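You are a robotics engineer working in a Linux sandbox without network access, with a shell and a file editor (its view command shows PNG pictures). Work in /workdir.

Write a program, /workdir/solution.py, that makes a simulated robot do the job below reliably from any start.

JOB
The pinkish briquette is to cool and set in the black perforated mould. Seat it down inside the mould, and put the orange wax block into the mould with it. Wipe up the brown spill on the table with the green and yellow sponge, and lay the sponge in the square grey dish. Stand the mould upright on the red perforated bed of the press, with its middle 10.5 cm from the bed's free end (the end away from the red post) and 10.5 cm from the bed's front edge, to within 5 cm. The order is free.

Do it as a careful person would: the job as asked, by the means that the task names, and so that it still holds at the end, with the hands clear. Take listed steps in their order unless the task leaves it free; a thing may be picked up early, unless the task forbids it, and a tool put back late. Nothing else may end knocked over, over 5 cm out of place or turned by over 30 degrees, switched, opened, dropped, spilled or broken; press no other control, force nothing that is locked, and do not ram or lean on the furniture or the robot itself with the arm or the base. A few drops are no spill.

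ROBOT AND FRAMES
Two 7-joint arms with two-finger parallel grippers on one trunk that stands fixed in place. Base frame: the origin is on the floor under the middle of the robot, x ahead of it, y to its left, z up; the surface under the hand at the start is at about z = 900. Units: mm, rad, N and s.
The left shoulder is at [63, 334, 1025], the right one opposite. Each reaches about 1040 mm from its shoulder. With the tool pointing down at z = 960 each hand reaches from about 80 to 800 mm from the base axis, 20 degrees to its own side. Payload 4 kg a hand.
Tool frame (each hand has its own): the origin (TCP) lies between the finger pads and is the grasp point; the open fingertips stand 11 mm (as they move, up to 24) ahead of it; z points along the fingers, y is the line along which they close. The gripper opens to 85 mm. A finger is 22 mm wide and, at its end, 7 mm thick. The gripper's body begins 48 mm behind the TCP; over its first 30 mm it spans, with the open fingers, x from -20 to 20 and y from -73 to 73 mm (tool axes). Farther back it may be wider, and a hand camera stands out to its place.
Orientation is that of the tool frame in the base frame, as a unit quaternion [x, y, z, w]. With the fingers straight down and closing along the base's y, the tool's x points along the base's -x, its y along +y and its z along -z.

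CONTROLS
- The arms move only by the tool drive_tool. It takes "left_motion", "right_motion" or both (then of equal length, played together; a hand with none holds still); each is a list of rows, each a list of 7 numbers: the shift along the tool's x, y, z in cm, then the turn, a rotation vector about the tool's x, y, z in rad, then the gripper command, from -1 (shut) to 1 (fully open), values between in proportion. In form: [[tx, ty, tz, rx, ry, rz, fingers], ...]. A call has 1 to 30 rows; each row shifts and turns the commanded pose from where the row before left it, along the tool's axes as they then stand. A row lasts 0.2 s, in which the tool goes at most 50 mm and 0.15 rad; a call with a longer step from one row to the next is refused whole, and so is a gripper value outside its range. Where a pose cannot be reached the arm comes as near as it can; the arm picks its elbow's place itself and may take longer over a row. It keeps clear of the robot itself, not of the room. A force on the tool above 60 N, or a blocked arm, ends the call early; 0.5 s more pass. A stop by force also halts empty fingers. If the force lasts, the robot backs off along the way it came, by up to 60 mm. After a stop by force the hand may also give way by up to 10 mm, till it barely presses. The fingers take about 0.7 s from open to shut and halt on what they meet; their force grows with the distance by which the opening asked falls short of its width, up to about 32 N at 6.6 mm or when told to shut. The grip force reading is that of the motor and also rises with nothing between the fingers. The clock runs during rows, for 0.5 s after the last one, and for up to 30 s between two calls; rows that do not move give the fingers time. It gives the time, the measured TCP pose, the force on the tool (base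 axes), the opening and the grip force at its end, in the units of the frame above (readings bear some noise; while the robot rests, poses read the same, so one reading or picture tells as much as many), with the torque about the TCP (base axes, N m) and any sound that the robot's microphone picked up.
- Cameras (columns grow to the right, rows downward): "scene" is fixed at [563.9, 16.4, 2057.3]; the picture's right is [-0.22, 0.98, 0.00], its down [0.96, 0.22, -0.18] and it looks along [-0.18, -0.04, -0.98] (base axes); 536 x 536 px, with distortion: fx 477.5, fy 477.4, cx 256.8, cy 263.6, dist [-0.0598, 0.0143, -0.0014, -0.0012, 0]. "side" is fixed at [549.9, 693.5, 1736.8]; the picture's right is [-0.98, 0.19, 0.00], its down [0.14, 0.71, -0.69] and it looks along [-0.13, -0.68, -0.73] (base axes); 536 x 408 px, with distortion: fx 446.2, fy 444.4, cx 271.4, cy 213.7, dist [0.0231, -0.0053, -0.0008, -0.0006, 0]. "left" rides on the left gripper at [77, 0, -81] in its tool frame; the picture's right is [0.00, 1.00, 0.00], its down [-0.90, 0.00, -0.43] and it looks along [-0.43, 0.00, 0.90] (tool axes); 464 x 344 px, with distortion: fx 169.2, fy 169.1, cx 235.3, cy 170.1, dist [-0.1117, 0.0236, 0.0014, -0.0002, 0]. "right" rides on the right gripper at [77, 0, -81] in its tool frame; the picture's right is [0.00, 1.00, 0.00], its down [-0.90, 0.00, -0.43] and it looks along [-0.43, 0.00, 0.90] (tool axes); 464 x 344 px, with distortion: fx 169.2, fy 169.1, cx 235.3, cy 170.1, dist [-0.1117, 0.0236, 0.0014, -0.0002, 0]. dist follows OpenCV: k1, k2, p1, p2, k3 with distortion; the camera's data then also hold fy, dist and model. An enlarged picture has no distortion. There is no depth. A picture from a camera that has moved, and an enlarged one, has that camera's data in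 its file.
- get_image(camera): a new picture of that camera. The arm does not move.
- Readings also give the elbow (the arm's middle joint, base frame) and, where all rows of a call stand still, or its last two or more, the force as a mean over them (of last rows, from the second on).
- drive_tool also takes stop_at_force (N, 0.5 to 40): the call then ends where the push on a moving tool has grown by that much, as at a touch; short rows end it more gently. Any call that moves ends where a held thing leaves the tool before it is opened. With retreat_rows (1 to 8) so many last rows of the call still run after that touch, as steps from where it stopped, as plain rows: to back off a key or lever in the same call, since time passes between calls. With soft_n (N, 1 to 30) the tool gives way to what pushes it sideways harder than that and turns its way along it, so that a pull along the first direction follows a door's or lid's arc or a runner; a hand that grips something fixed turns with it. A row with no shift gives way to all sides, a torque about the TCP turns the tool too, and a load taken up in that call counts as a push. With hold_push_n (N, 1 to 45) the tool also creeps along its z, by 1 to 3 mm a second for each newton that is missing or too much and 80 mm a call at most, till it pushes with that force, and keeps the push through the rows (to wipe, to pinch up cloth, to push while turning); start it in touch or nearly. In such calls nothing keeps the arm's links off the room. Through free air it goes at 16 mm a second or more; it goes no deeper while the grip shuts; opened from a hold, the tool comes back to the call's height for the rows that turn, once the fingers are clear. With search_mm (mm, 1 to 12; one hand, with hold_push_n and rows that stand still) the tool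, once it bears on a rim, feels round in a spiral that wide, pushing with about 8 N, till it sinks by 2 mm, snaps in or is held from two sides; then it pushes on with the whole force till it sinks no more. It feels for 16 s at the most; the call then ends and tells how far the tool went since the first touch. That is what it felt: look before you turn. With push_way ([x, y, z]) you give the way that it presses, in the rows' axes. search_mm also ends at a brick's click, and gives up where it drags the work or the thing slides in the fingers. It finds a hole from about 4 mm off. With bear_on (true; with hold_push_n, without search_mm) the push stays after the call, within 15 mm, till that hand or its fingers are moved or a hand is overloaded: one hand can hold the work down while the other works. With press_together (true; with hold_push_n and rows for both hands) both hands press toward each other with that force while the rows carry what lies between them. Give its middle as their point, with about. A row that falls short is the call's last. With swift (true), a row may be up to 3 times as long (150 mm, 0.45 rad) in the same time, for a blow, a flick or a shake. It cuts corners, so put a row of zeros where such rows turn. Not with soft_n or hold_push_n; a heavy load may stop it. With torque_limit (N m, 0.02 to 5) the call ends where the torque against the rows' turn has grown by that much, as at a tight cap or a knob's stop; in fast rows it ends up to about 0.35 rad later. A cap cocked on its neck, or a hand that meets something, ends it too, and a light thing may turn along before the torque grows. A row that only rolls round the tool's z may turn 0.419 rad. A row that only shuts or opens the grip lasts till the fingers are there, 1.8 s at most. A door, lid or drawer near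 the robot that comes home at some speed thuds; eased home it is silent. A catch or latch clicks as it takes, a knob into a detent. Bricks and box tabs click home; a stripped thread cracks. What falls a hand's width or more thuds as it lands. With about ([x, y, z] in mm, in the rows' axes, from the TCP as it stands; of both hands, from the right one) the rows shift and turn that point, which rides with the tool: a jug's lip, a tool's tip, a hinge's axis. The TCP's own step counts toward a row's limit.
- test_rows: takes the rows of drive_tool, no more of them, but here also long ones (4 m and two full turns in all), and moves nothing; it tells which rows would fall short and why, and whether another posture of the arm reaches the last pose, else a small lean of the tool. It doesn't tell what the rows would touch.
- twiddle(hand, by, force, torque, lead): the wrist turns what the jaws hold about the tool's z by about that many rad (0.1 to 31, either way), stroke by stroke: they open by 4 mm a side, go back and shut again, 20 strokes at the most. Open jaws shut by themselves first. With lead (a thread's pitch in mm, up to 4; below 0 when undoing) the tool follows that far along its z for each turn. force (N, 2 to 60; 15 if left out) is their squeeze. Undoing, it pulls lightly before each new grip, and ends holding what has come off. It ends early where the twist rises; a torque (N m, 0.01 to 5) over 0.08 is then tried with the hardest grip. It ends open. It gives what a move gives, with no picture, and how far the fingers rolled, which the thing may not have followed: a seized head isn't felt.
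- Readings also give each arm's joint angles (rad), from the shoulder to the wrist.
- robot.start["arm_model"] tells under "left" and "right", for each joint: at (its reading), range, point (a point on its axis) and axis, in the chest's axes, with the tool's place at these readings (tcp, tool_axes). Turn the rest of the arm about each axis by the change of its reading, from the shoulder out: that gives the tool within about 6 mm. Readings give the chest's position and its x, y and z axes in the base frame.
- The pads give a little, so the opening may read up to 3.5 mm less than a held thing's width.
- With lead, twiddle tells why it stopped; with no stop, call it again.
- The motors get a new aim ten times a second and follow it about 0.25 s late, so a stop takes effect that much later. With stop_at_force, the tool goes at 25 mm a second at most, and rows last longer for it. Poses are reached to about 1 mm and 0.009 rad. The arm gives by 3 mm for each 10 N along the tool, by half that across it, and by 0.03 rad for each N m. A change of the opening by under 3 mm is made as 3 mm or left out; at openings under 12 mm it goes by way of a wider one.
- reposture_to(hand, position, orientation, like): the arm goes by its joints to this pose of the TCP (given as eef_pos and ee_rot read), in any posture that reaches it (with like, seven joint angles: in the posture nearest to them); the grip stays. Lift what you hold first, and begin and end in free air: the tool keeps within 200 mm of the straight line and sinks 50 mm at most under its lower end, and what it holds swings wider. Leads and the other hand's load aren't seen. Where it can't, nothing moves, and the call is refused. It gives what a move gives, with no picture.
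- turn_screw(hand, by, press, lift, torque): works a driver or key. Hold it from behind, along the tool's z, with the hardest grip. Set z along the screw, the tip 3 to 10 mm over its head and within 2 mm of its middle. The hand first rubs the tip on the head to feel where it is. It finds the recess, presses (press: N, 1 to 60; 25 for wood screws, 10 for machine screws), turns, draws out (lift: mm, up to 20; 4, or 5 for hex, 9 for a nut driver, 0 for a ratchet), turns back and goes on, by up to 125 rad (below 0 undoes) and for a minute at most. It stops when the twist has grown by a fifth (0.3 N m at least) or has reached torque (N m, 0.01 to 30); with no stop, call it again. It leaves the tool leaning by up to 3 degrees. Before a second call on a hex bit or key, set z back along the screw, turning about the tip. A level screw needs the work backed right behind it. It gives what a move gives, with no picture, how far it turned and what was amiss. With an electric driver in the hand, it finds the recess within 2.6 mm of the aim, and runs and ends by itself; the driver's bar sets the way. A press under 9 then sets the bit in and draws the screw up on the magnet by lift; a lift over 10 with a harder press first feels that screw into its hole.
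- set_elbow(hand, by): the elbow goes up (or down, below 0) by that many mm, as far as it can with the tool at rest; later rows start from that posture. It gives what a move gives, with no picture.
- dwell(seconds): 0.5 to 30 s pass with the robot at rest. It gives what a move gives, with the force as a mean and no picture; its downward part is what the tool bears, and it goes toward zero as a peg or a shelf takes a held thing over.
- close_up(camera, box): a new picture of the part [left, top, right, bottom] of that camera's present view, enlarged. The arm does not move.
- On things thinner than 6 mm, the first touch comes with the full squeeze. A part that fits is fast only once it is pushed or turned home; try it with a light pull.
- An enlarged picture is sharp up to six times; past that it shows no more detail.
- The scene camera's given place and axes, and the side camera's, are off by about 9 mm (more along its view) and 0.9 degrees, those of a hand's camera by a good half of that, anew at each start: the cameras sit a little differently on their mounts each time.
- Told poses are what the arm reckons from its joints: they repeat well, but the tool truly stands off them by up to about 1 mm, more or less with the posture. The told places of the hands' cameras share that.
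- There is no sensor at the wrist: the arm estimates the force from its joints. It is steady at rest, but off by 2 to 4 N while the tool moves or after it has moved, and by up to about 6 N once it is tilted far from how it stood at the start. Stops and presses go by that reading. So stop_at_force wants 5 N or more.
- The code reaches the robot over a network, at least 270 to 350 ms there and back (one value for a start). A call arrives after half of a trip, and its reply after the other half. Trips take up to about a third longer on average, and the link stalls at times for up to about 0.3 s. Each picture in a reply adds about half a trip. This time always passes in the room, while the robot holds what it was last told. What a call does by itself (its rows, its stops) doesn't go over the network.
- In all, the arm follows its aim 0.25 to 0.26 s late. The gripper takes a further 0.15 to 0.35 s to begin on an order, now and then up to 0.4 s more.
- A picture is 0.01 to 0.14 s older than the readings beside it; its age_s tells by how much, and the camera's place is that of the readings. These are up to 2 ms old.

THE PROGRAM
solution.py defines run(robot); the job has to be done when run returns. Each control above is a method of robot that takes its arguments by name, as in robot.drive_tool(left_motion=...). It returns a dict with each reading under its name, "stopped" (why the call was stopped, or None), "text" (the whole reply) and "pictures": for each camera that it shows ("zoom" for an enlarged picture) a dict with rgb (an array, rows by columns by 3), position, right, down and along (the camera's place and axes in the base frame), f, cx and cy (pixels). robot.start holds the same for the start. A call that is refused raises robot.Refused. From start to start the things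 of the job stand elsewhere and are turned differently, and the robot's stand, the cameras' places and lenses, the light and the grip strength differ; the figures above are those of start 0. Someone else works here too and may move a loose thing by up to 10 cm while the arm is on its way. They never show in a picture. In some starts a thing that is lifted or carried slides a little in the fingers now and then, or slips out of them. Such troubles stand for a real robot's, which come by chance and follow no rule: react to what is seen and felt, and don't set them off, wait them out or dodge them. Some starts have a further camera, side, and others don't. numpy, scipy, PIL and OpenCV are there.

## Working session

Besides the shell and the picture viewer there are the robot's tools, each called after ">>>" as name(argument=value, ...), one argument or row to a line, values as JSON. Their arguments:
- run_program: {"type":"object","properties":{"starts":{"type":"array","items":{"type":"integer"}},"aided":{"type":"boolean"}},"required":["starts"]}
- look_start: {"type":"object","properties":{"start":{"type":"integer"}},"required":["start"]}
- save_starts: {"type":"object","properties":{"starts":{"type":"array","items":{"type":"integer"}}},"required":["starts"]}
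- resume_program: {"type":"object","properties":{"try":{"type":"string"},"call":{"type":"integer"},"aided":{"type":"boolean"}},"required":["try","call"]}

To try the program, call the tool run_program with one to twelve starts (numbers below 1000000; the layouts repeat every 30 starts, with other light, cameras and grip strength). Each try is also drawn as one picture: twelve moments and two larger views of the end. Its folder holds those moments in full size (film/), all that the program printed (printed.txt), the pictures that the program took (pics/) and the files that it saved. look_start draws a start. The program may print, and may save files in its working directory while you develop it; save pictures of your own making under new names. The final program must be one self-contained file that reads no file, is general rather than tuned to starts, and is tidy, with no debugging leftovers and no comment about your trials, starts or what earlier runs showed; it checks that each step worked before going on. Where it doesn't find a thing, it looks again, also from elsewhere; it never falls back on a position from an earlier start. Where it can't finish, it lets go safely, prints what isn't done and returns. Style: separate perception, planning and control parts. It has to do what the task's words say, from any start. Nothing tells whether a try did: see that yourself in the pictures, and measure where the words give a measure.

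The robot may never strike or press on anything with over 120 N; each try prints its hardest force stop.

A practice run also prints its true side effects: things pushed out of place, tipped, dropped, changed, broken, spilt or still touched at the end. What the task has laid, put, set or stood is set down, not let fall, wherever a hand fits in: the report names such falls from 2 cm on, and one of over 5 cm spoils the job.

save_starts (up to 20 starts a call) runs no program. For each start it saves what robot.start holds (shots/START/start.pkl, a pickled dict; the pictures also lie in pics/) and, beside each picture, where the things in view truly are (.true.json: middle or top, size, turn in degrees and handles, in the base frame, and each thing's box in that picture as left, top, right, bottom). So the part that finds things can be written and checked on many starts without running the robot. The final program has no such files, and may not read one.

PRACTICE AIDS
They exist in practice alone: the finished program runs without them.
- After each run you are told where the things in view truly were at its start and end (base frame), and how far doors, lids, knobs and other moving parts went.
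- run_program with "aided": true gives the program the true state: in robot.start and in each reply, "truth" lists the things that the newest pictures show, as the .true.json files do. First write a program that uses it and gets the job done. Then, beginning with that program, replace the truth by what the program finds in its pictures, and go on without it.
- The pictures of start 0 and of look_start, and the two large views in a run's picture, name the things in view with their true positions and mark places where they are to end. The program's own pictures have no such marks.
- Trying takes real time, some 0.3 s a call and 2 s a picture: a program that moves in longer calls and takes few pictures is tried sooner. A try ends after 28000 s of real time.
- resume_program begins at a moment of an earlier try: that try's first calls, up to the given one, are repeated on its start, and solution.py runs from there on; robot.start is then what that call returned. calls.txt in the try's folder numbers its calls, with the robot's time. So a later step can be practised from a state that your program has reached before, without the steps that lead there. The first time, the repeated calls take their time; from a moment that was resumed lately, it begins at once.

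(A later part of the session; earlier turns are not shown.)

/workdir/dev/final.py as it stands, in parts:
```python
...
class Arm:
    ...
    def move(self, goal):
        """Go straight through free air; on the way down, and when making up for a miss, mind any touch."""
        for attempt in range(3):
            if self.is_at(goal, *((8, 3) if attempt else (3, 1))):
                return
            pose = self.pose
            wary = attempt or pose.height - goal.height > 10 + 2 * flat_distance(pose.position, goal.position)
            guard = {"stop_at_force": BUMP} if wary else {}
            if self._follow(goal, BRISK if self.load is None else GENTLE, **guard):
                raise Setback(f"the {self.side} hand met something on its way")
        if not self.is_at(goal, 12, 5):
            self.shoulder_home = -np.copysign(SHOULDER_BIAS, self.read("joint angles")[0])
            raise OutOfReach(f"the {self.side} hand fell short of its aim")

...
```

```bash
cd /workdir; f(){ grep -vE 'refine|picture' runs/038_start$1/log.txt | sed -E "s/ q \[[^]]*\]//; s/stop_at_force/saf/; s/stopped in row [0-9]+ \(left hand\): //" | cut -c1-150; }; echo == 51; f 51 | sed -n '/INJECT displace/,/insert_the/p' | grep -vE '^[<>] (find|hover|examine mould$)' | tail -48; echo == 242;  f 242 | sed -n '/INJECT displace/,/inspect_table/p' | grep -vE '^[<>] (find|hover|examine mould$)' | sed -n '8,62p'
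```

```text
== 51
   #96 t=163 l rows 2  p [ 646.5  310.5 1107.3] h 4 F [-2.9, -0.6, -0.5] open 85.3 0.0 
   #97 t=164 l rows 1  p [ 648.   308.6 1110.3] h 3 F [-1.5, 0.5, -1.0] open 85.3 0.1 
   #98 t=165 l rows 2  p [ 647.7  308.7 1110.2] h 3 F [-1.6, 0.5, -1.1] open 85.3 0.0 
< examine mould mould [697.4 225.5 995. ] yaw -178.8 ERR [ 0.5 10.5  0. ] 0.2 tilt 0
< inspect_press  stand_the_mould
> stand_the_mould 
> take mould
   #100 t=168 l rows 3  p [ 672.4  225.5 1110. ] h 1 F [-0.8, 1.4, -2.4] open 85.3 0.0 
   #101 t=169 l rows 2  p [ 672.4  224.9 1110.2] h 1 F [-1.3, 0.7, -2.1] open 85.3 0.0 
< examine mould mould [698.4 235.4 995. ] yaw -179.9 ERR [-0.8  0.7  0. ] -0.9 tilt 0
   #103 t=172 l rows 2  p [ 672.4  224.9 1110.1] h 1 F [-1.4, 0.8, -2.1] open 58.5 0.0 
   #104 t=173 l rows 2  p [ 701.4  170.2 1110.5] h 0 F [-1.2, 0.0, 0.4] open 58.5 0.1 
   #105 t=174 l rows 1 {'saf': 12.0} p [ 700.8  170.7 1088.3] h -0 F [0.0, -0.8, -0.5] open 58.5 0.1 
> lies_still mould
   #106 t=176 l rows 2  p [ 700.6  170.5 1088. ] h -0 F [0.0, -0.7, -0.4] open 58.5 0.1 
< lies_still mould False
   #108 t=178 l rows 2  p [ 700.6  170.5 1088.1] h -0 F [0.0, -0.7, -0.4] open 85.3 0.0 
   #109 t=179 l rows 1  p [ 700.6  170.5 1110.6] h -0 F [1.0, -1.5, -0.6] open 85.3 0.1 
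   #110 t=181 l rows 2  p [ 674.3  235.2 1108.7] h 0 F [-0.4, -0.7, -1.2] open 85.3 0.1 
   #111 t=183 l rows 2  p [ 673.4  235.7 1109. ] h 0 F [-0.3, -0.7, -1.2] open 85.3 0.1 
< examine mould mould [697.6 235.2 995. ] yaw -179.5 ERR [0.1 0.8 0. ] -0.5 tilt 0
   #113 t=185 l rows 2  p [ 673.5  235.7 1109. ] h 0 F [-0.4, -0.7, -1.2] open 58.5 0.0 
   #114 t=187 l rows 2  p [ 700.5  170.  1108.5] h 1 F [-0.8, -1.1, -1.4] open 58.5 0.1 
   #115 t=188 l rows 1 {'saf': 12.0} p [ 700.7  170.1 1088.6] h 1 F [-1.0, -0.7, -1.0] open 58.5 0.0 
> lower 
   #116 t=189 l rows 1  p [ 700.9  170.4 1088.6] h 1 F [-1.1, -0.6, -1.1] open 58.5 0.0 
   #117 t=194 l rows 18 {'saf': 8} p [ 700.2  171.  1018.1] h 1 F [-0.9, -0.8, 0.0] open 58.5 0.1 
   #118 t=196 l rows 2  p [ 700.4  171.1 1019.5] h 0 F [-2.1, -0.5, 2.2] open 41.1 31.1 
   #119 t=198 l rows 2  p [ 700.3  171.2 1019.5] h 0 F [-0.4, -0.8, 2.3] open 41.1 30.8 
   #120 t=198 l rows 1  p [ 699.6  171.4 1024.1] h 0 F [-0.9, -0.6, -10.3] open 40.8 29.9 
> set_down 
   #121 t=200 l rows 1  p [ 701.1  170.5 1036. ] h 1 F [-0.6, 0.1, -10.2] open 40.8 29.8 
   #122 t=201 l rows 2  p [ 677.5  158.2 1030.4] h -1 F [-1.7, -1.5, -9.2] open 40.8 29.7 
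> lower 
   #123 t=202 l rows 1  p [ 676.8  158.1 1029.5] h 0 F [-2.1, -1.8, -9.7] open 40.8 29.5 
   #124 t=204 l rows 10 {'saf': 12} p [ 676.4  157.7 1021. ] h 0 F [-1.5, -1.6, -5.1] open 40.3 29.7 STOP the force on the tool changed by as much as 
> let_go 
   #125 t=205 l rows 2  p [ 676.5  157.9 1021.3] h -0 F [-1.2, -1.2, -1.0] open 56.4 0.0 
   #126 t=207 l rows 2  p [ 676.   157.6 1081.4] h 0 F [-1.8, -1.2, -1.7] open 56.4 0.1 
   #127 t=208 l rows 2  p [ 676.   158.  1081.4] h 0 F [-1.3, -0.8, -1.4] open 85.3 0.1 
> inspect_press 
   #128 t=209 l rows 1  p [ 676.3  158.4 1109.8] h 0 F [0.0, -1.3, -2.1] open 85.3 0.1 
   #129 t=211 l rows 2  p [ 648.6  222.7 1110.3] h 0 F [0.5, -0.4, -1.2] open 85.3 0.1 
   #130 t=212 l rows 2  p [ 648.8  222.  1110.1] h 0 F [0.5, -0.5, -1.2] open 85.3 0.0 
< examine mould mould [672.2 221.4 995. ] yaw -177.5 ERR [0.1 0.6 0. ] 0.5 tilt 0
   #132 t=214 l rows 2  p [ 648.8  222.  1110.2] h 0 F [0.6, -0.5, -1.1] open 85.3 0.1 
      briq filling 0.00
< inspect_press  insert_the_briquette
== 242
   #139 t=260 l rows 2  p [ 755.7  172.8 1109.6] h 0 F [-2.9, -0.5, 1.0] open 58.4 0.1 
   #140 t=261 l rows 2  p [ 781.4  109.1 1109.7] h -0 F [-2.4, 0.1, 0.2] open 58.4 0.0 
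   #141 t=263 l rows 1 {'saf': 12.0} p [ 782.3  108.  1088.8] h -0 F [-3.0, 0.2, 1.5] open 58.4 0.1 
> lies_still mould
   #142 t=264 l rows 2  p [ 782.2  107.7 1088.6] h -0 F [-2.9, 0.6, 1.2] open 58.4 0.0 
< lies_still mould False
   #144 t=266 l rows 2  p [ 782.6  108.3 1088.5] h 0 F [-2.0, 0.9, 0.4] open 85.1 0.1 
   #145 t=268 l rows 1  p [ 782.7  108.  1109.7] h 0 F [-1.7, -0.3, -0.3] open 85.1 0.1 
   #146 t=269 l rows 2  p [ 754.2  172.3 1110.7] h -0 F [-0.5, -0.7, -0.8] open 85.1 0.1 
   #147 t=270 l rows 2  p [ 754.2  173.4 1110.8] h -0 F [-1.1, 0.2, -0.1] open 85.1 0.1 
< examine mould mould [780.  173.3 995. ] yaw 179.9 ERR [-1.  -1.3  0. ] -0.1 tilt 0
   #149 t=273 l rows 2  p [ 754.2  173.4 1110.9] h -0 F [-1.2, 0.1, 0.0] open 58.4 0.1 
   #150 t=274 l rows 2  p [ 782.9  108.7 1110.1] h 0 F [-2.0, 0.5, 0.4] open 58.4 0.0 
   #151 t=276 l rows 1 {'saf': 12.0} p [ 781.8  107.5 1089. ] h -0 F [-0.9, 1.2, 1.6] open 58.4 0.0 
> lower 
   #152 t=277 l rows 1  p [ 782.7  108.7 1088.7] h -0 F [-2.8, -1.1, 0.9] open 58.4 0.0 
   #153 t=282 l rows 18 {'saf': 8} p [ 782.7  109.3 1027.9] h -0 F [-3.1, 0.4, 2.2] open 58.4 0.1 STOP the force on the tool changed by as much as was
   #154 t=284 l rows 2  p [ 782.3  109.7 1030.8] h -0 F [-1.3, -0.3, 3.1] open 39.9 40.2 
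   #155 t=285 l rows 2  p [ 782.3  109.7 1030.8] h -0 F [-1.4, -0.4, 3.2] open 39.9 39.6 
   #156 t=286 l rows 1  p [ 782.7  109.6 1033.3] h -0 F [-3.0, 1.7, -9.3] open 39.9 40.1 
   #157 t=287 l rows 1 {'saf': 12.0} p [ 782.8  109.  1035.2] h -0 F [-2.2, 1.0, -12.5] open 39.9 39.7 
> set_down 
   #158 t=288 l rows 1  p [ 783.1  108.4 1033.8] h -0 F [-1.8, 0.0, -12.1] open 39.9 39.3 
   #159 t=290 l rows 3  p [ 778.2  174.3 1036.2] h -0 F [-1.2, 0.0, -16.2] open 40.3 39.9 
   #160 t=291 l rows 1  p [ 779.2  171.6 1031.7] h -0 F [-1.2, 0.4, -11.7] open 40.3 40.0 STOP the arm was blocked; the commanded pose is now the meas
   >> stops so far: 1
INJECT over
PRINT Setback in 'add the wax': the arm was blocked; the commanded pose is now the measured one
> recover 
   #161 t=292 l rows 2  p [ 779.   172.5 1031.8] h -0 F [-1.4, 0.4, -12.9] open 40.3 40.0 
   >> stops so far: 1
   #162 t=294 l rows 2  p [ 778.7  171.6 1038.5] h 0 F [-1.9, -0.3, -16.6] open 40.3 39.7 
   >> stops so far: 1
   #163 t=296 l rows 1 {'saf': 12.0} p [ 780.1  171.6 1035.6] h 0 F [-3.3, -0.6, -12.9] open 40.3 40.3 STOP the arm was blocked; the commanded pose is
   >> stops so far: 2
   #164 t=298 l rows 30 {'saf': 12} p [ 779.8  171.5 1032.1] h -0 F [-0.7, -0.4, -10.3] open 40.3 40.2 STOP the force on the tool changed by as much a
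   >> stops so far: 2
> let_go 
   #165 t=300 l rows 2  p [ 779.9  171.8 1032.7] h -0 F [-2.7, 0.7, 0.4] open 56.4 0.0 
   >> stops so far: 2
   #166 t=301 l rows 2  p [ 779.4  174.4 1092.2] h 0 F [-0.3, -0.7, 0.3] open 56.4 0.0 
   >> stops so far: 2
   #167 t=303 l rows 2  p [ 779.4  174.6 1092.3] h 0 F [-0.3, -0.6, 0.3] open 85.1 0.0 
   >> stops so far: 2
   #168 t=304 l rows 1  p [ 779.   174.5 1109.9] h 0 F [-1.0, 0.2, -1.0] open 85.1 0.0 
   >> stops so far: 2
> inspect_press 
   #169 t=306 l rows 2  p [ 751.7  237.  1110. ] h -0 F [-2.8, -0.9, 1.4] open 85.1 0.1 
   >> stops so far: 2
   #170 t=308 l rows 2  p [ 751.6  237.1 1110. ] h -0 F [-2.8, -1.0, 1.3] open 85.1 0.1 
   >> stops so far: 2
< examine mould mould [777.3 236.1 995. ] yaw -179.8 ERR [-1.3 -1.1  0. ] 0.2 tilt 0
< inspect_press  stand_the_mould
> stand_the_mould 
> take mould
```

```bash
cd /workdir; f(){ grep -vE 'refine|picture' runs/038_start$1/log.txt | sed -E "s/ q \[[^]]*\]//; s/stop_at_force/saf/; s/stopped in row [0-9]+ \(left hand\): //" | cut -c1-130; }; f 82 | grep -B9 -A14 'PRINT'; f 82 | grep -nE 'INJECT|PRINT'
```

```text
> examine mould
   #181 t=310 l rows 1  p [ 727.4  235.3 1109.5] h 0 F [-0.6, 2.5, -1.1] open 85.2 0.1 
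   #182 t=311 l rows 2  p [ 699.5  299.3 1110.4] h 0 F [-0.9, 2.5, 0.6] open 85.2 0.1 
   #183 t=312 l rows 2  p [ 699.5  299.7 1110.2] h 0 F [-1.0, 2.5, 0.4] open 85.2 0.1 
< examine mould mould [710.1 288.7 950. ] yaw -179.4 ERR [ 12.8  12.  -45. ] -0.4 tilt 0
< find mould mould [710.1 288.7 950. ] yaw -179.4 ERR [ 12.8  12.  -45. ] -0.4 tilt 0
   #185 t=315 l rows 2  p [ 699.5  299.7 1110.2] h 0 F [-0.9, 2.4, 0.4] open 58.4 0.0 
   #186 t=316 l rows 2  p [ 713.8  223.8 1110.4] h 1 F [-1.1, 1.3, -1.2] open 58.4 0.1 
   #187 t=320 l rows 2 {'saf': 12.0} p [ 713.9  224.4 1067.5] h 1 F [-1.1, 1.1, 1.9] open 58.4 0.0 STOP the force on the tool chan
PRINT Setback in 'stand the mould': the left hand met something on its way
> recover 
   #188 t=321 l rows 2  p [ 713.9  223.9 1067.6] h 1 F [-0.3, 1.1, 1.9] open 58.4 0.5 
   #189 t=322 l rows 2  p [ 714.   224.  1066.8] h 1 F [-0.2, 2.7, -0.1] open 78.4 0.1 
   #190 t=324 l rows 2  p [ 713.5  224.6 1110.4] h 1 F [-0.7, 1.3, -0.2] open 78.4 0.2 
   #191 t=325 l rows 2  p [ 713.6  224.2 1109.9] h 1 F [-1.0, 1.2, -0.1] open 85.2 0.1 
> inspect_press 
> find mould
> examine mould
   #192 t=327 l rows 2  p [ 684.7  287.4 1110.4] h 1 F [0.1, 2.0, 0.9] open 85.2 0.1 
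   #193 t=328 l rows 2  p [ 684.9  288.4 1110. ] h 1 F [-0.3, 2.7, 0.7] open 85.2 0.0 
   #195 t=331 l rows 6  p [ 458.3  290.4 1110.3] h 1 F [0.1, 2.4, 0.5] open 85.2 0.1 
   #196 t=334 l rows 13  p [ 280.5  450.5 1110.2] h 270 F [0.6, 0.6, -0.8] open 85.2 0.0 
   #197 t=336 l rows 3  p [ 280.6  450.2 1199.7] h -90 F [-0.2, 1.8, 1.1] open 85.2 0.1 
> examine mould
1:INJECT plan ('f', 80)
183:INJECT displace [ 0. 80.  0.]
230:INJECT over
269:PRINT Setback in 'stand the mould': the left hand met something on its way
```

```bash
cd /workdir; f(){ grep -vE 'picture' runs/038_start$1/log.txt | sed -E "s/ q \[[^]]*\]//; s/stop_at_force/saf/; s/stopped in row [0-9]+ \(left hand\): //" | cut -c1-150; }; f 51 | sed -n '/INJECT displace/,/#98 /p' | grep -vE '^[<>] (find|hover|examine mould$)' | tail -30; echo; f 82 | sed -n '/INJECT over/,/#185 /p' | grep -E 'refine|< exam'; f 82 | sed -n '/#192 /,/< find/p' | grep -E 'refine|< exam' | head -20; grep -n 'picture' runs/038_start51/log.txt | sed -n 15,24p
```

```text
   #84 t=147 l rows 10 {'saf': 12} p [ 677.4  245.5 1018.4] h -0 F [-2.0, 0.4, -5.3] open 41.6 28.9 STOP the force on the tool changed by as much as w
> let_go 
   #85 t=149 l rows 2  p [ 677.8  245.5 1018.7] h -0 F [-0.7, 0.9, -1.5] open 56.4 0.1 
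   #86 t=150 l rows 2  p [ 678.   246.7 1079.1] h -0 F [-0.8, -0.1, -0.5] open 56.4 0.0 
   #87 t=152 l rows 2  p [ 678.4  246.1 1078.7] h -0 F [-0.4, -0.2, -0.2] open 85.3 0.0 
INJECT over
> inspect_press 
   #88 t=153 l rows 1  p [ 678.   247.3 1110.6] h -0 F [-0.2, -2.3, -0.9] open 85.3 0.1 
   #89 t=154 l rows 1  p [ 650.7  222.3 1110.3] h -0 F [0.0, -0.2, -1.1] open 85.3 0.0 
   #90 t=156 l rows 2  p [ 651.1  222.4 1110. ] h -0 F [0.1, -0.1, -1.0] open 85.3 0.0 
      refine mould [676.5 342.  950. ] yaw -176.1 ERR [ -6.2 -32.7 -45. ] 0.9 tilt 0 score 1.31 from [696.7 342.7 950. ]
      refine mould [644.6 339.8 950. ] yaw -176.7 ERR [ 25.7 -32.2 -45. ] 0.3 tilt 0 score 1.35 from [642.7 330.7 950. ]
      refine mould [675.2 341.6 950. ] yaw -176.5 ERR [ -4.9 -32.4 -45. ] 0.5 tilt 0 score 1.34 from [660.7 375.7 950. ]
      refine mould [672.3 329.  995. ] yaw -177.7 ERR [ -1.4 -20.    0. ] -0.7 tilt 0 score 0.00 from [669.7 315.7 995. ]
      refine mould [675.6 328.9 995. ] yaw -177.6 ERR [ -4.7 -19.7   0. ] -0.6 tilt 0 score 0.00 from [717.7 324.7 995. ]
      refine mould [623.3 326.4 995. ] yaw -177.2 ERR [ 47.7 -20.    0. ] -0.2 tilt 0 score 1.04 from [621.7 312.7 995. ]
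      refine mould [696.9 184.3 995. ] yaw -179.0 ERR [-18.4 125.8   0. ] -2.0 tilt 0 score 0.00 from [675.7 222.7 995. ]
   #92 t=158 l rows 4  p [ 620.3  336.4 1112.8] h 3 F [3.9, -4.0, 1.6] open 84.8 0.0 
   #93 t=159 l rows 1  p [ 620.4  337.8 1112.3] h 3 F [4.6, -3.6, 3.3] open 85.3 0.0 
   #94 t=161 l rows 2  p [ 620.4  338.1 1112. ] h 3 F [4.3, -3.4, 3.3] open 85.3 0.1 
      refine mould [651.  341.2 950. ] yaw -0.5 ERR [ 19.3 -33.2 -45. ] 176.5 tilt 0 score 1.03 from [644.6 330.8 950. ]
      refine mould [710.1 319.7 950. ] yaw -22.6 ERR [-38.6  -8.7 -45. ] 154.4 tilt 0 score 0.00 from [701.6 327.8 950. ]
      refine mould [577.2 315.  950. ] yaw 158.6 ERR [ 94.3 -11.  -45. ] -24.4 tilt 0 score 0.00 from [569.6 306.8 950. ]
      refine mould [672.1 309.5 995. ] yaw -176.4 ERR [-0.2 -0.5  0. ] 0.6 tilt 0 score 1.22 from [671.6 303.8 995. ]
      refine mould [672.8 309.8 995. ] yaw -176.9 ERR [-0.8 -0.8  0. ] 0.1 tilt 0 score 1.27 from [719.6 306.8 995. ]
      refine mould [673. 310. 995.] yaw -177.3 ERR [-1.1 -1.   0. ] -0.3 tilt 0 score 1.26 from [623.6 300.8 995. ]
      refine mould [651.2 341.1 950. ] yaw -0.4 ERR [ 19.1 -33.1 -45. ] 176.6 tilt 0 score 1.04 from [644.6 339.8 950. ]
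   #96 t=163 l rows 2  p [ 646.5  310.5 1107.3] h 4 F [-2.9, -0.6, -0.5] open 85.3 0.0 
   #97 t=164 l rows 1  p [ 648.   308.6 1110.3] h 3 F [-1.5, 0.5, -1.0] open 85.3 0.1 
   #98 t=165 l rows 2  p [ 647.7  308.7 1110.2] h 3 F [-1.6, 0.5, -1.1] open 85.3 0.0 

      refine mould [611.5 322.3 950. ] yaw -178.2 ERR [110.7 -23.3 -45. ] 0.8 tilt 0 score 0.00 from [671.8 346.5 950. ]
      refine mould [712.3 326.1 950. ] yaw -180.0 ERR [  9.9 -25.3 -45. ] -1.0 tilt 0 score 1.28 from [749.8 352.5 950. ]
      refine mould [607.3 380.  950. ] yaw 105.4 ERR [114. -81. -45.] -75.6 tilt 0 score 0.00 from [608.8 367.5 950. ]
      refine mould [727.7 303.7 995. ] yaw 178.2 ERR [-5.1 -2.6  0. ] -2.8 tilt 0 score 0.00 from [725.8 313.5 995. ]
      refine mould [760.4 262.6 995. ] yaw 165.3 ERR [-37.   39.1   0. ] -15.7 tilt 0 score 0.00 from [725.8 223.5 995. ]
      refine mould [647.9 247.1 950. ] yaw -89.5 ERR [ 75.7  52.5 -45. ] 89.5 tilt 0 score 0.00 from [616.3 254.1 950. ]
      refine mould [723.8 300.9 995. ] yaw -179.6 ERR [-1.1  0.1  0. ] -0.6 tilt 0 score 1.33 from [718.3 293.1 995. ]
      refine mould [706.6 346.2 950. ] yaw -3.3 ERR [ 15.3 -45.5 -45. ] 175.7 tilt 0 score 0.00 from [712.3 326.1 950. ]
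      refine mould [644.6 252.8 950. ] yaw -89.5 ERR [ 78.9  46.9 -45. ] 89.5 tilt 0 score 0.00 from [621.8 261.9 950. ]
      refine mould [648.5 396.6 950. ] yaw -93.5 ERR [ 72.5 -96.9 -45. ] 85.5 tilt 0 score 0.00 from [633.8 333.9 950. ]
      refine mould [724.8 300.4 995. ] yaw -179.7 ERR [-2.2  0.6  0. ] -0.7 tilt 0 score 1.29 from [717.8 297.9 995. ]
      refine mould [673.5 270.8 995. ] yaw -89.4 ERR [49.7 29.4  0. ] 89.6 tilt 0 score 0.00 from [651.8 249.9 995. ]
      refine mould [724.8 300.4 995. ] yaw -179.6 ERR [-2.1  0.6  0. ] -0.6 tilt 0 score 1.27 from [723.8 300.9 995. ]
< examine mould mould [724.8 300.4 995. ] yaw -179.7 ERR [-2.2  0.6  0. ] -0.7 tilt 0
      refine mould [650.2 396.5 950. ] yaw -94.6 ERR [ 70.8 -96.7 -45. ] 84.4 tilt 0 score 0.00 from [634.8 333.4 950. ]
      refine mould [644.6 252.9 950. ] yaw -89.5 ERR [ 78.9  46.8 -45. ] 89.5 tilt 0 score 0.00 from [619.8 261.4 950. ]
      refine mould [724.9 300.3 995. ] yaw -179.7 ERR [-2.2  0.7  0. ] -0.7 tilt 0 score 1.29 from [718.8 297.4 995. ]
      refine mould [673.4 270.9 995. ] yaw -89.7 ERR [49.8 29.2  0. ] 89.3 tilt 0 score 0.00 from [652.8 249.4 995. ]
      refine mould [724.8 300.3 995. ] yaw -179.6 ERR [-2.2  0.7  0. ] -0.6 tilt 0 score 1.29 from [724.8 300.4 995. ]
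< examine mould mould [724.9 300.3 995. ] yaw -179.7 ERR [-2.2  0.7  0. ] -0.7 tilt 0
      refine mould [724.9 311.9 995. ] yaw -179.4 ERR [ -2.4 -10.8   0. ] -0.4 tilt 0 score 1.12 from [724.9 300.3 995. ]
      refine mould [644.1 338.  950. ] yaw -89.4 ERR [ 77.9 -38.4 -45. ] 89.6 tilt 0 score 0.00 from [634.9 333.3 950. ]
      refine mould [644.9 253.8 950. ] yaw -89.5 ERR [ 78.6  45.9 -45. ] 89.5 tilt 0 score 0.00 from [619.9 264.3 950. ]
      refine mould [710.1 288.7 950. ] yaw -179.4 ERR [ 12.8  12.  -45. ] -0.4 tilt 0 score 1.34 from [682.9 336.3 950. ]
      refine mould [724.8 300.5 995. ] yaw -179.6 ERR [-2.2  0.6  0. ] -0.6 tilt 0 score 1.26 from [718.9 297.3 995. ]
      refine mould [673.5 271.1 995. ] yaw -89.5 ERR [49.7 29.1  0. ] 89.5 tilt 0 score 0.00 from [652.9 249.3 995. ]
      refine mould [724.8 300.5 995. ] yaw -179.6 ERR [-2.2  0.6  0. ] -0.6 tilt 0 score 1.26 from [724.9 300.3 995. ]
< examine mould mould [710.1 288.7 950. ] yaw -179.4 ERR [ 12.8  12.  -45. ] -0.4 tilt 0
      refine mould [647.8 327.7 950. ] yaw -89.6 ERR [ 74.4 -28.  -45. ] 89.4 tilt 0 score 0.00 from [626.1 339.7 950. ]
      refine mould [648.2 255.4 950. ] yaw -89.6 ERR [ 75.2  44.3 -45. ] 89.4 tilt 0 score 0.00 from [620.1 261.7 950. ]
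      refine mould [682.5 336.3 950. ] yaw 38.4 ERR [ 39.5 -36.  -45. ] -142.6 tilt 0 score 0.00 from [674.1 345.7 950. ]
      refine mould [713.3 291.1 950. ] yaw -179.5 ERR [  9.6   9.8 -45. ] -0.5 tilt 0 score 0.00 from [710.1 288.7 950. ]
      refine mould [252.  677.3 950. ] yaw 98.2 ERR [ 464.  -384.4  -45. ] -82.8 tilt 0 score 0.00 from [292. 678. 950.]
      refine mould [241.8 733.5 950. ] yaw -89.8 ERR [ 473.2 -440.8  -45. ] 89.2 tilt 0 score 1.15 from [292. 730. 950.]
      refine mould [ 516.7 -653.6  950. ] yaw 90.7 ERR [222.6 950.8 -45. ] -90.3 tilt 0 score 0.00 from [ 516. -654.  950.]
      refine mould [721.8 311.4 995. ] yaw -0.3 ERR [  0.7 -10.4   0. ] 178.7 tilt 0 score 0.92 from [704. 326. 995.]
      refine mould [226.1 761.6 950. ] yaw 90.0 ERR [ 488.5 -469.2  -45. ] -91.0 tilt 0 score 0.00 from [241.8 733.5 950. ]
      refine mould [ 825.4 -149.9  950. ] yaw -38.5 ERR [-94.8 452.7 -45. ] 140.5 tilt 0 score 0.00 from [ 840. -154.  950.]
      refine mould [ 880.4 -186.6  950. ] yaw -26.0 ERR [-149.3  490.3  -45. ] 153.0 tilt 0 score 0.00 from [ 884. -174.  950.]
      refine mould [ 809.  -145.3  950. ] yaw -31.7 ERR [-78.5 447.8 -45. ] 147.3 tilt 0 score 0.00 from [ 792. -158.  950.]
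      refine mould [718.3 308.5 995. ] yaw -174.5 ERR [ 4.3 -7.5  0. ] 4.5 tilt 0 score 1.04 from [752. 306. 995.]
      refine mould [759.1 313.4 995. ] yaw -178.7 ERR [-36.6 -11.7   0. ] 0.3 tilt 0 score 0.00 from [800. 306. 995.]
      refine mould [635.6 387.  950. ] yaw -80.9 ERR [ 85.5 -87.5 -45. ] 98.1 tilt 0 score 0.00 from [631.3 329.5 950. ]
      refine mould [632.  275.9 950. ] yaw 61.8 ERR [ 91.1  23.5 -45. ] -119.2 tilt 0 score 0.00 from [619.3 257.5 950. ]
      refine mould [772.8 349.1 950. ] yaw 180.0 ERR [-51.  -47.3 -45. ] -1.0 tilt 0 score 0.89 from [751.3 347.5 950. ]
      refine mould [724.7 300.6 995. ] yaw -179.4 ERR [-2.1  0.5  0. ] -0.4 tilt 0 score 1.31 from [718.3 296.5 995. ]
      refine mould [673.8 271.4 995. ] yaw -89.2 ERR [49.3 28.7  0. ] 89.8 tilt 0 score 0.00 from [652.3 248.5 995. ]
      refine mould [724.7 300.6 995. ] yaw -179.4 ERR [-2.   0.4  0. ] -0.4 tilt 0 score 1.31 from [718.3 308.5 995. ]
119:   #62 picture left rec 14
134:   #67 picture left rec 15
143:   #72 picture left rec 16
180:   #91 picture left rec 17
191:   #95 picture left rec 18
202:   #99 picture left rec 19
217:   #102 picture left rec 20
230:   #107 picture left rec 21
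239:   #112 picture left rec 22
275:   #131 picture left rec 23
```

```bash
cd /workdir; ls; ls dev dev/src; wc -l dev/src/*.py; cat dev/build.sh; cat dev/ed.py
```

```text
dev
log.txt
pics
runs
shots
solution.py
start0
dev:
build.sh
cache_010_start2.pkl
cache_010_start3.pkl
cache_011_start30.pkl
cache_011_start31.pkl
cache_011_start34.pkl
cache_011_start35.pkl
cache_011_start36.pkl
cache_011_start37.pkl
cache_011_start38.pkl
cache_011_start40.pkl
cache_011_start41.pkl
cache_011_start43.pkl
cal.pkl
cal0.py
col.py
data.py
e1.py
e2.py
e3.py
e4.py
e5.py
e6.py
ed.py
ends.py
final.py
final_bak3.py
fk.py
inject.py
inject2.py
lg.py
lib0.py
lib1.py
m.png
m0.png
m1.png
m2.png
mb.pkl
mb.py
mkinj.py
mont.py
mv.py
off.py
quiet.py
r2.py
rec.py
show.py
src
src_012
src_bak1
src_bak2
src_bak3
src_v1
t1.py
t10.py
t11.py
t12.py
t13.py
t14.py
t15.py
t16.py
t17.py
t18.py
t2.py
t20.py
t21.py
t22.py
t23.py
t24.py
t25.py
t26.py
t27.py
t28.py
t29.py
t3.py
t30.py
t4.py
t5.py
t6.py
t7.py
t8.py
t9.py
tab.py
validated_v1.py
wrap.py

dev/src:
a_head.py
b_perception.py
c_planning.py
d_control.py
e_job.py
  175 dev/src/a_head.py
  452 dev/src/b_perception.py
  213 dev/src/c_planning.py
  154 dev/src/d_control.py
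  407 dev/src/e_job.py
 1401 total
cd /workdir/dev; cat src/*.py > final.py; cat final.py wrap.py > ../solution.py
S='/workdir/dev/src/'
A,B,C,D,E=[S+n for n in('a_head.py','b_perception.py','c_planning.py','d_control.py','e_job.py')]
W='/workdir/dev/wrap.py'
def sub(path, old, new):
    s=open(path).read()
    assert s.count(old)==1, (path, s.count(old), old)
    open(path,'w').write(s.replace(old,new))
```

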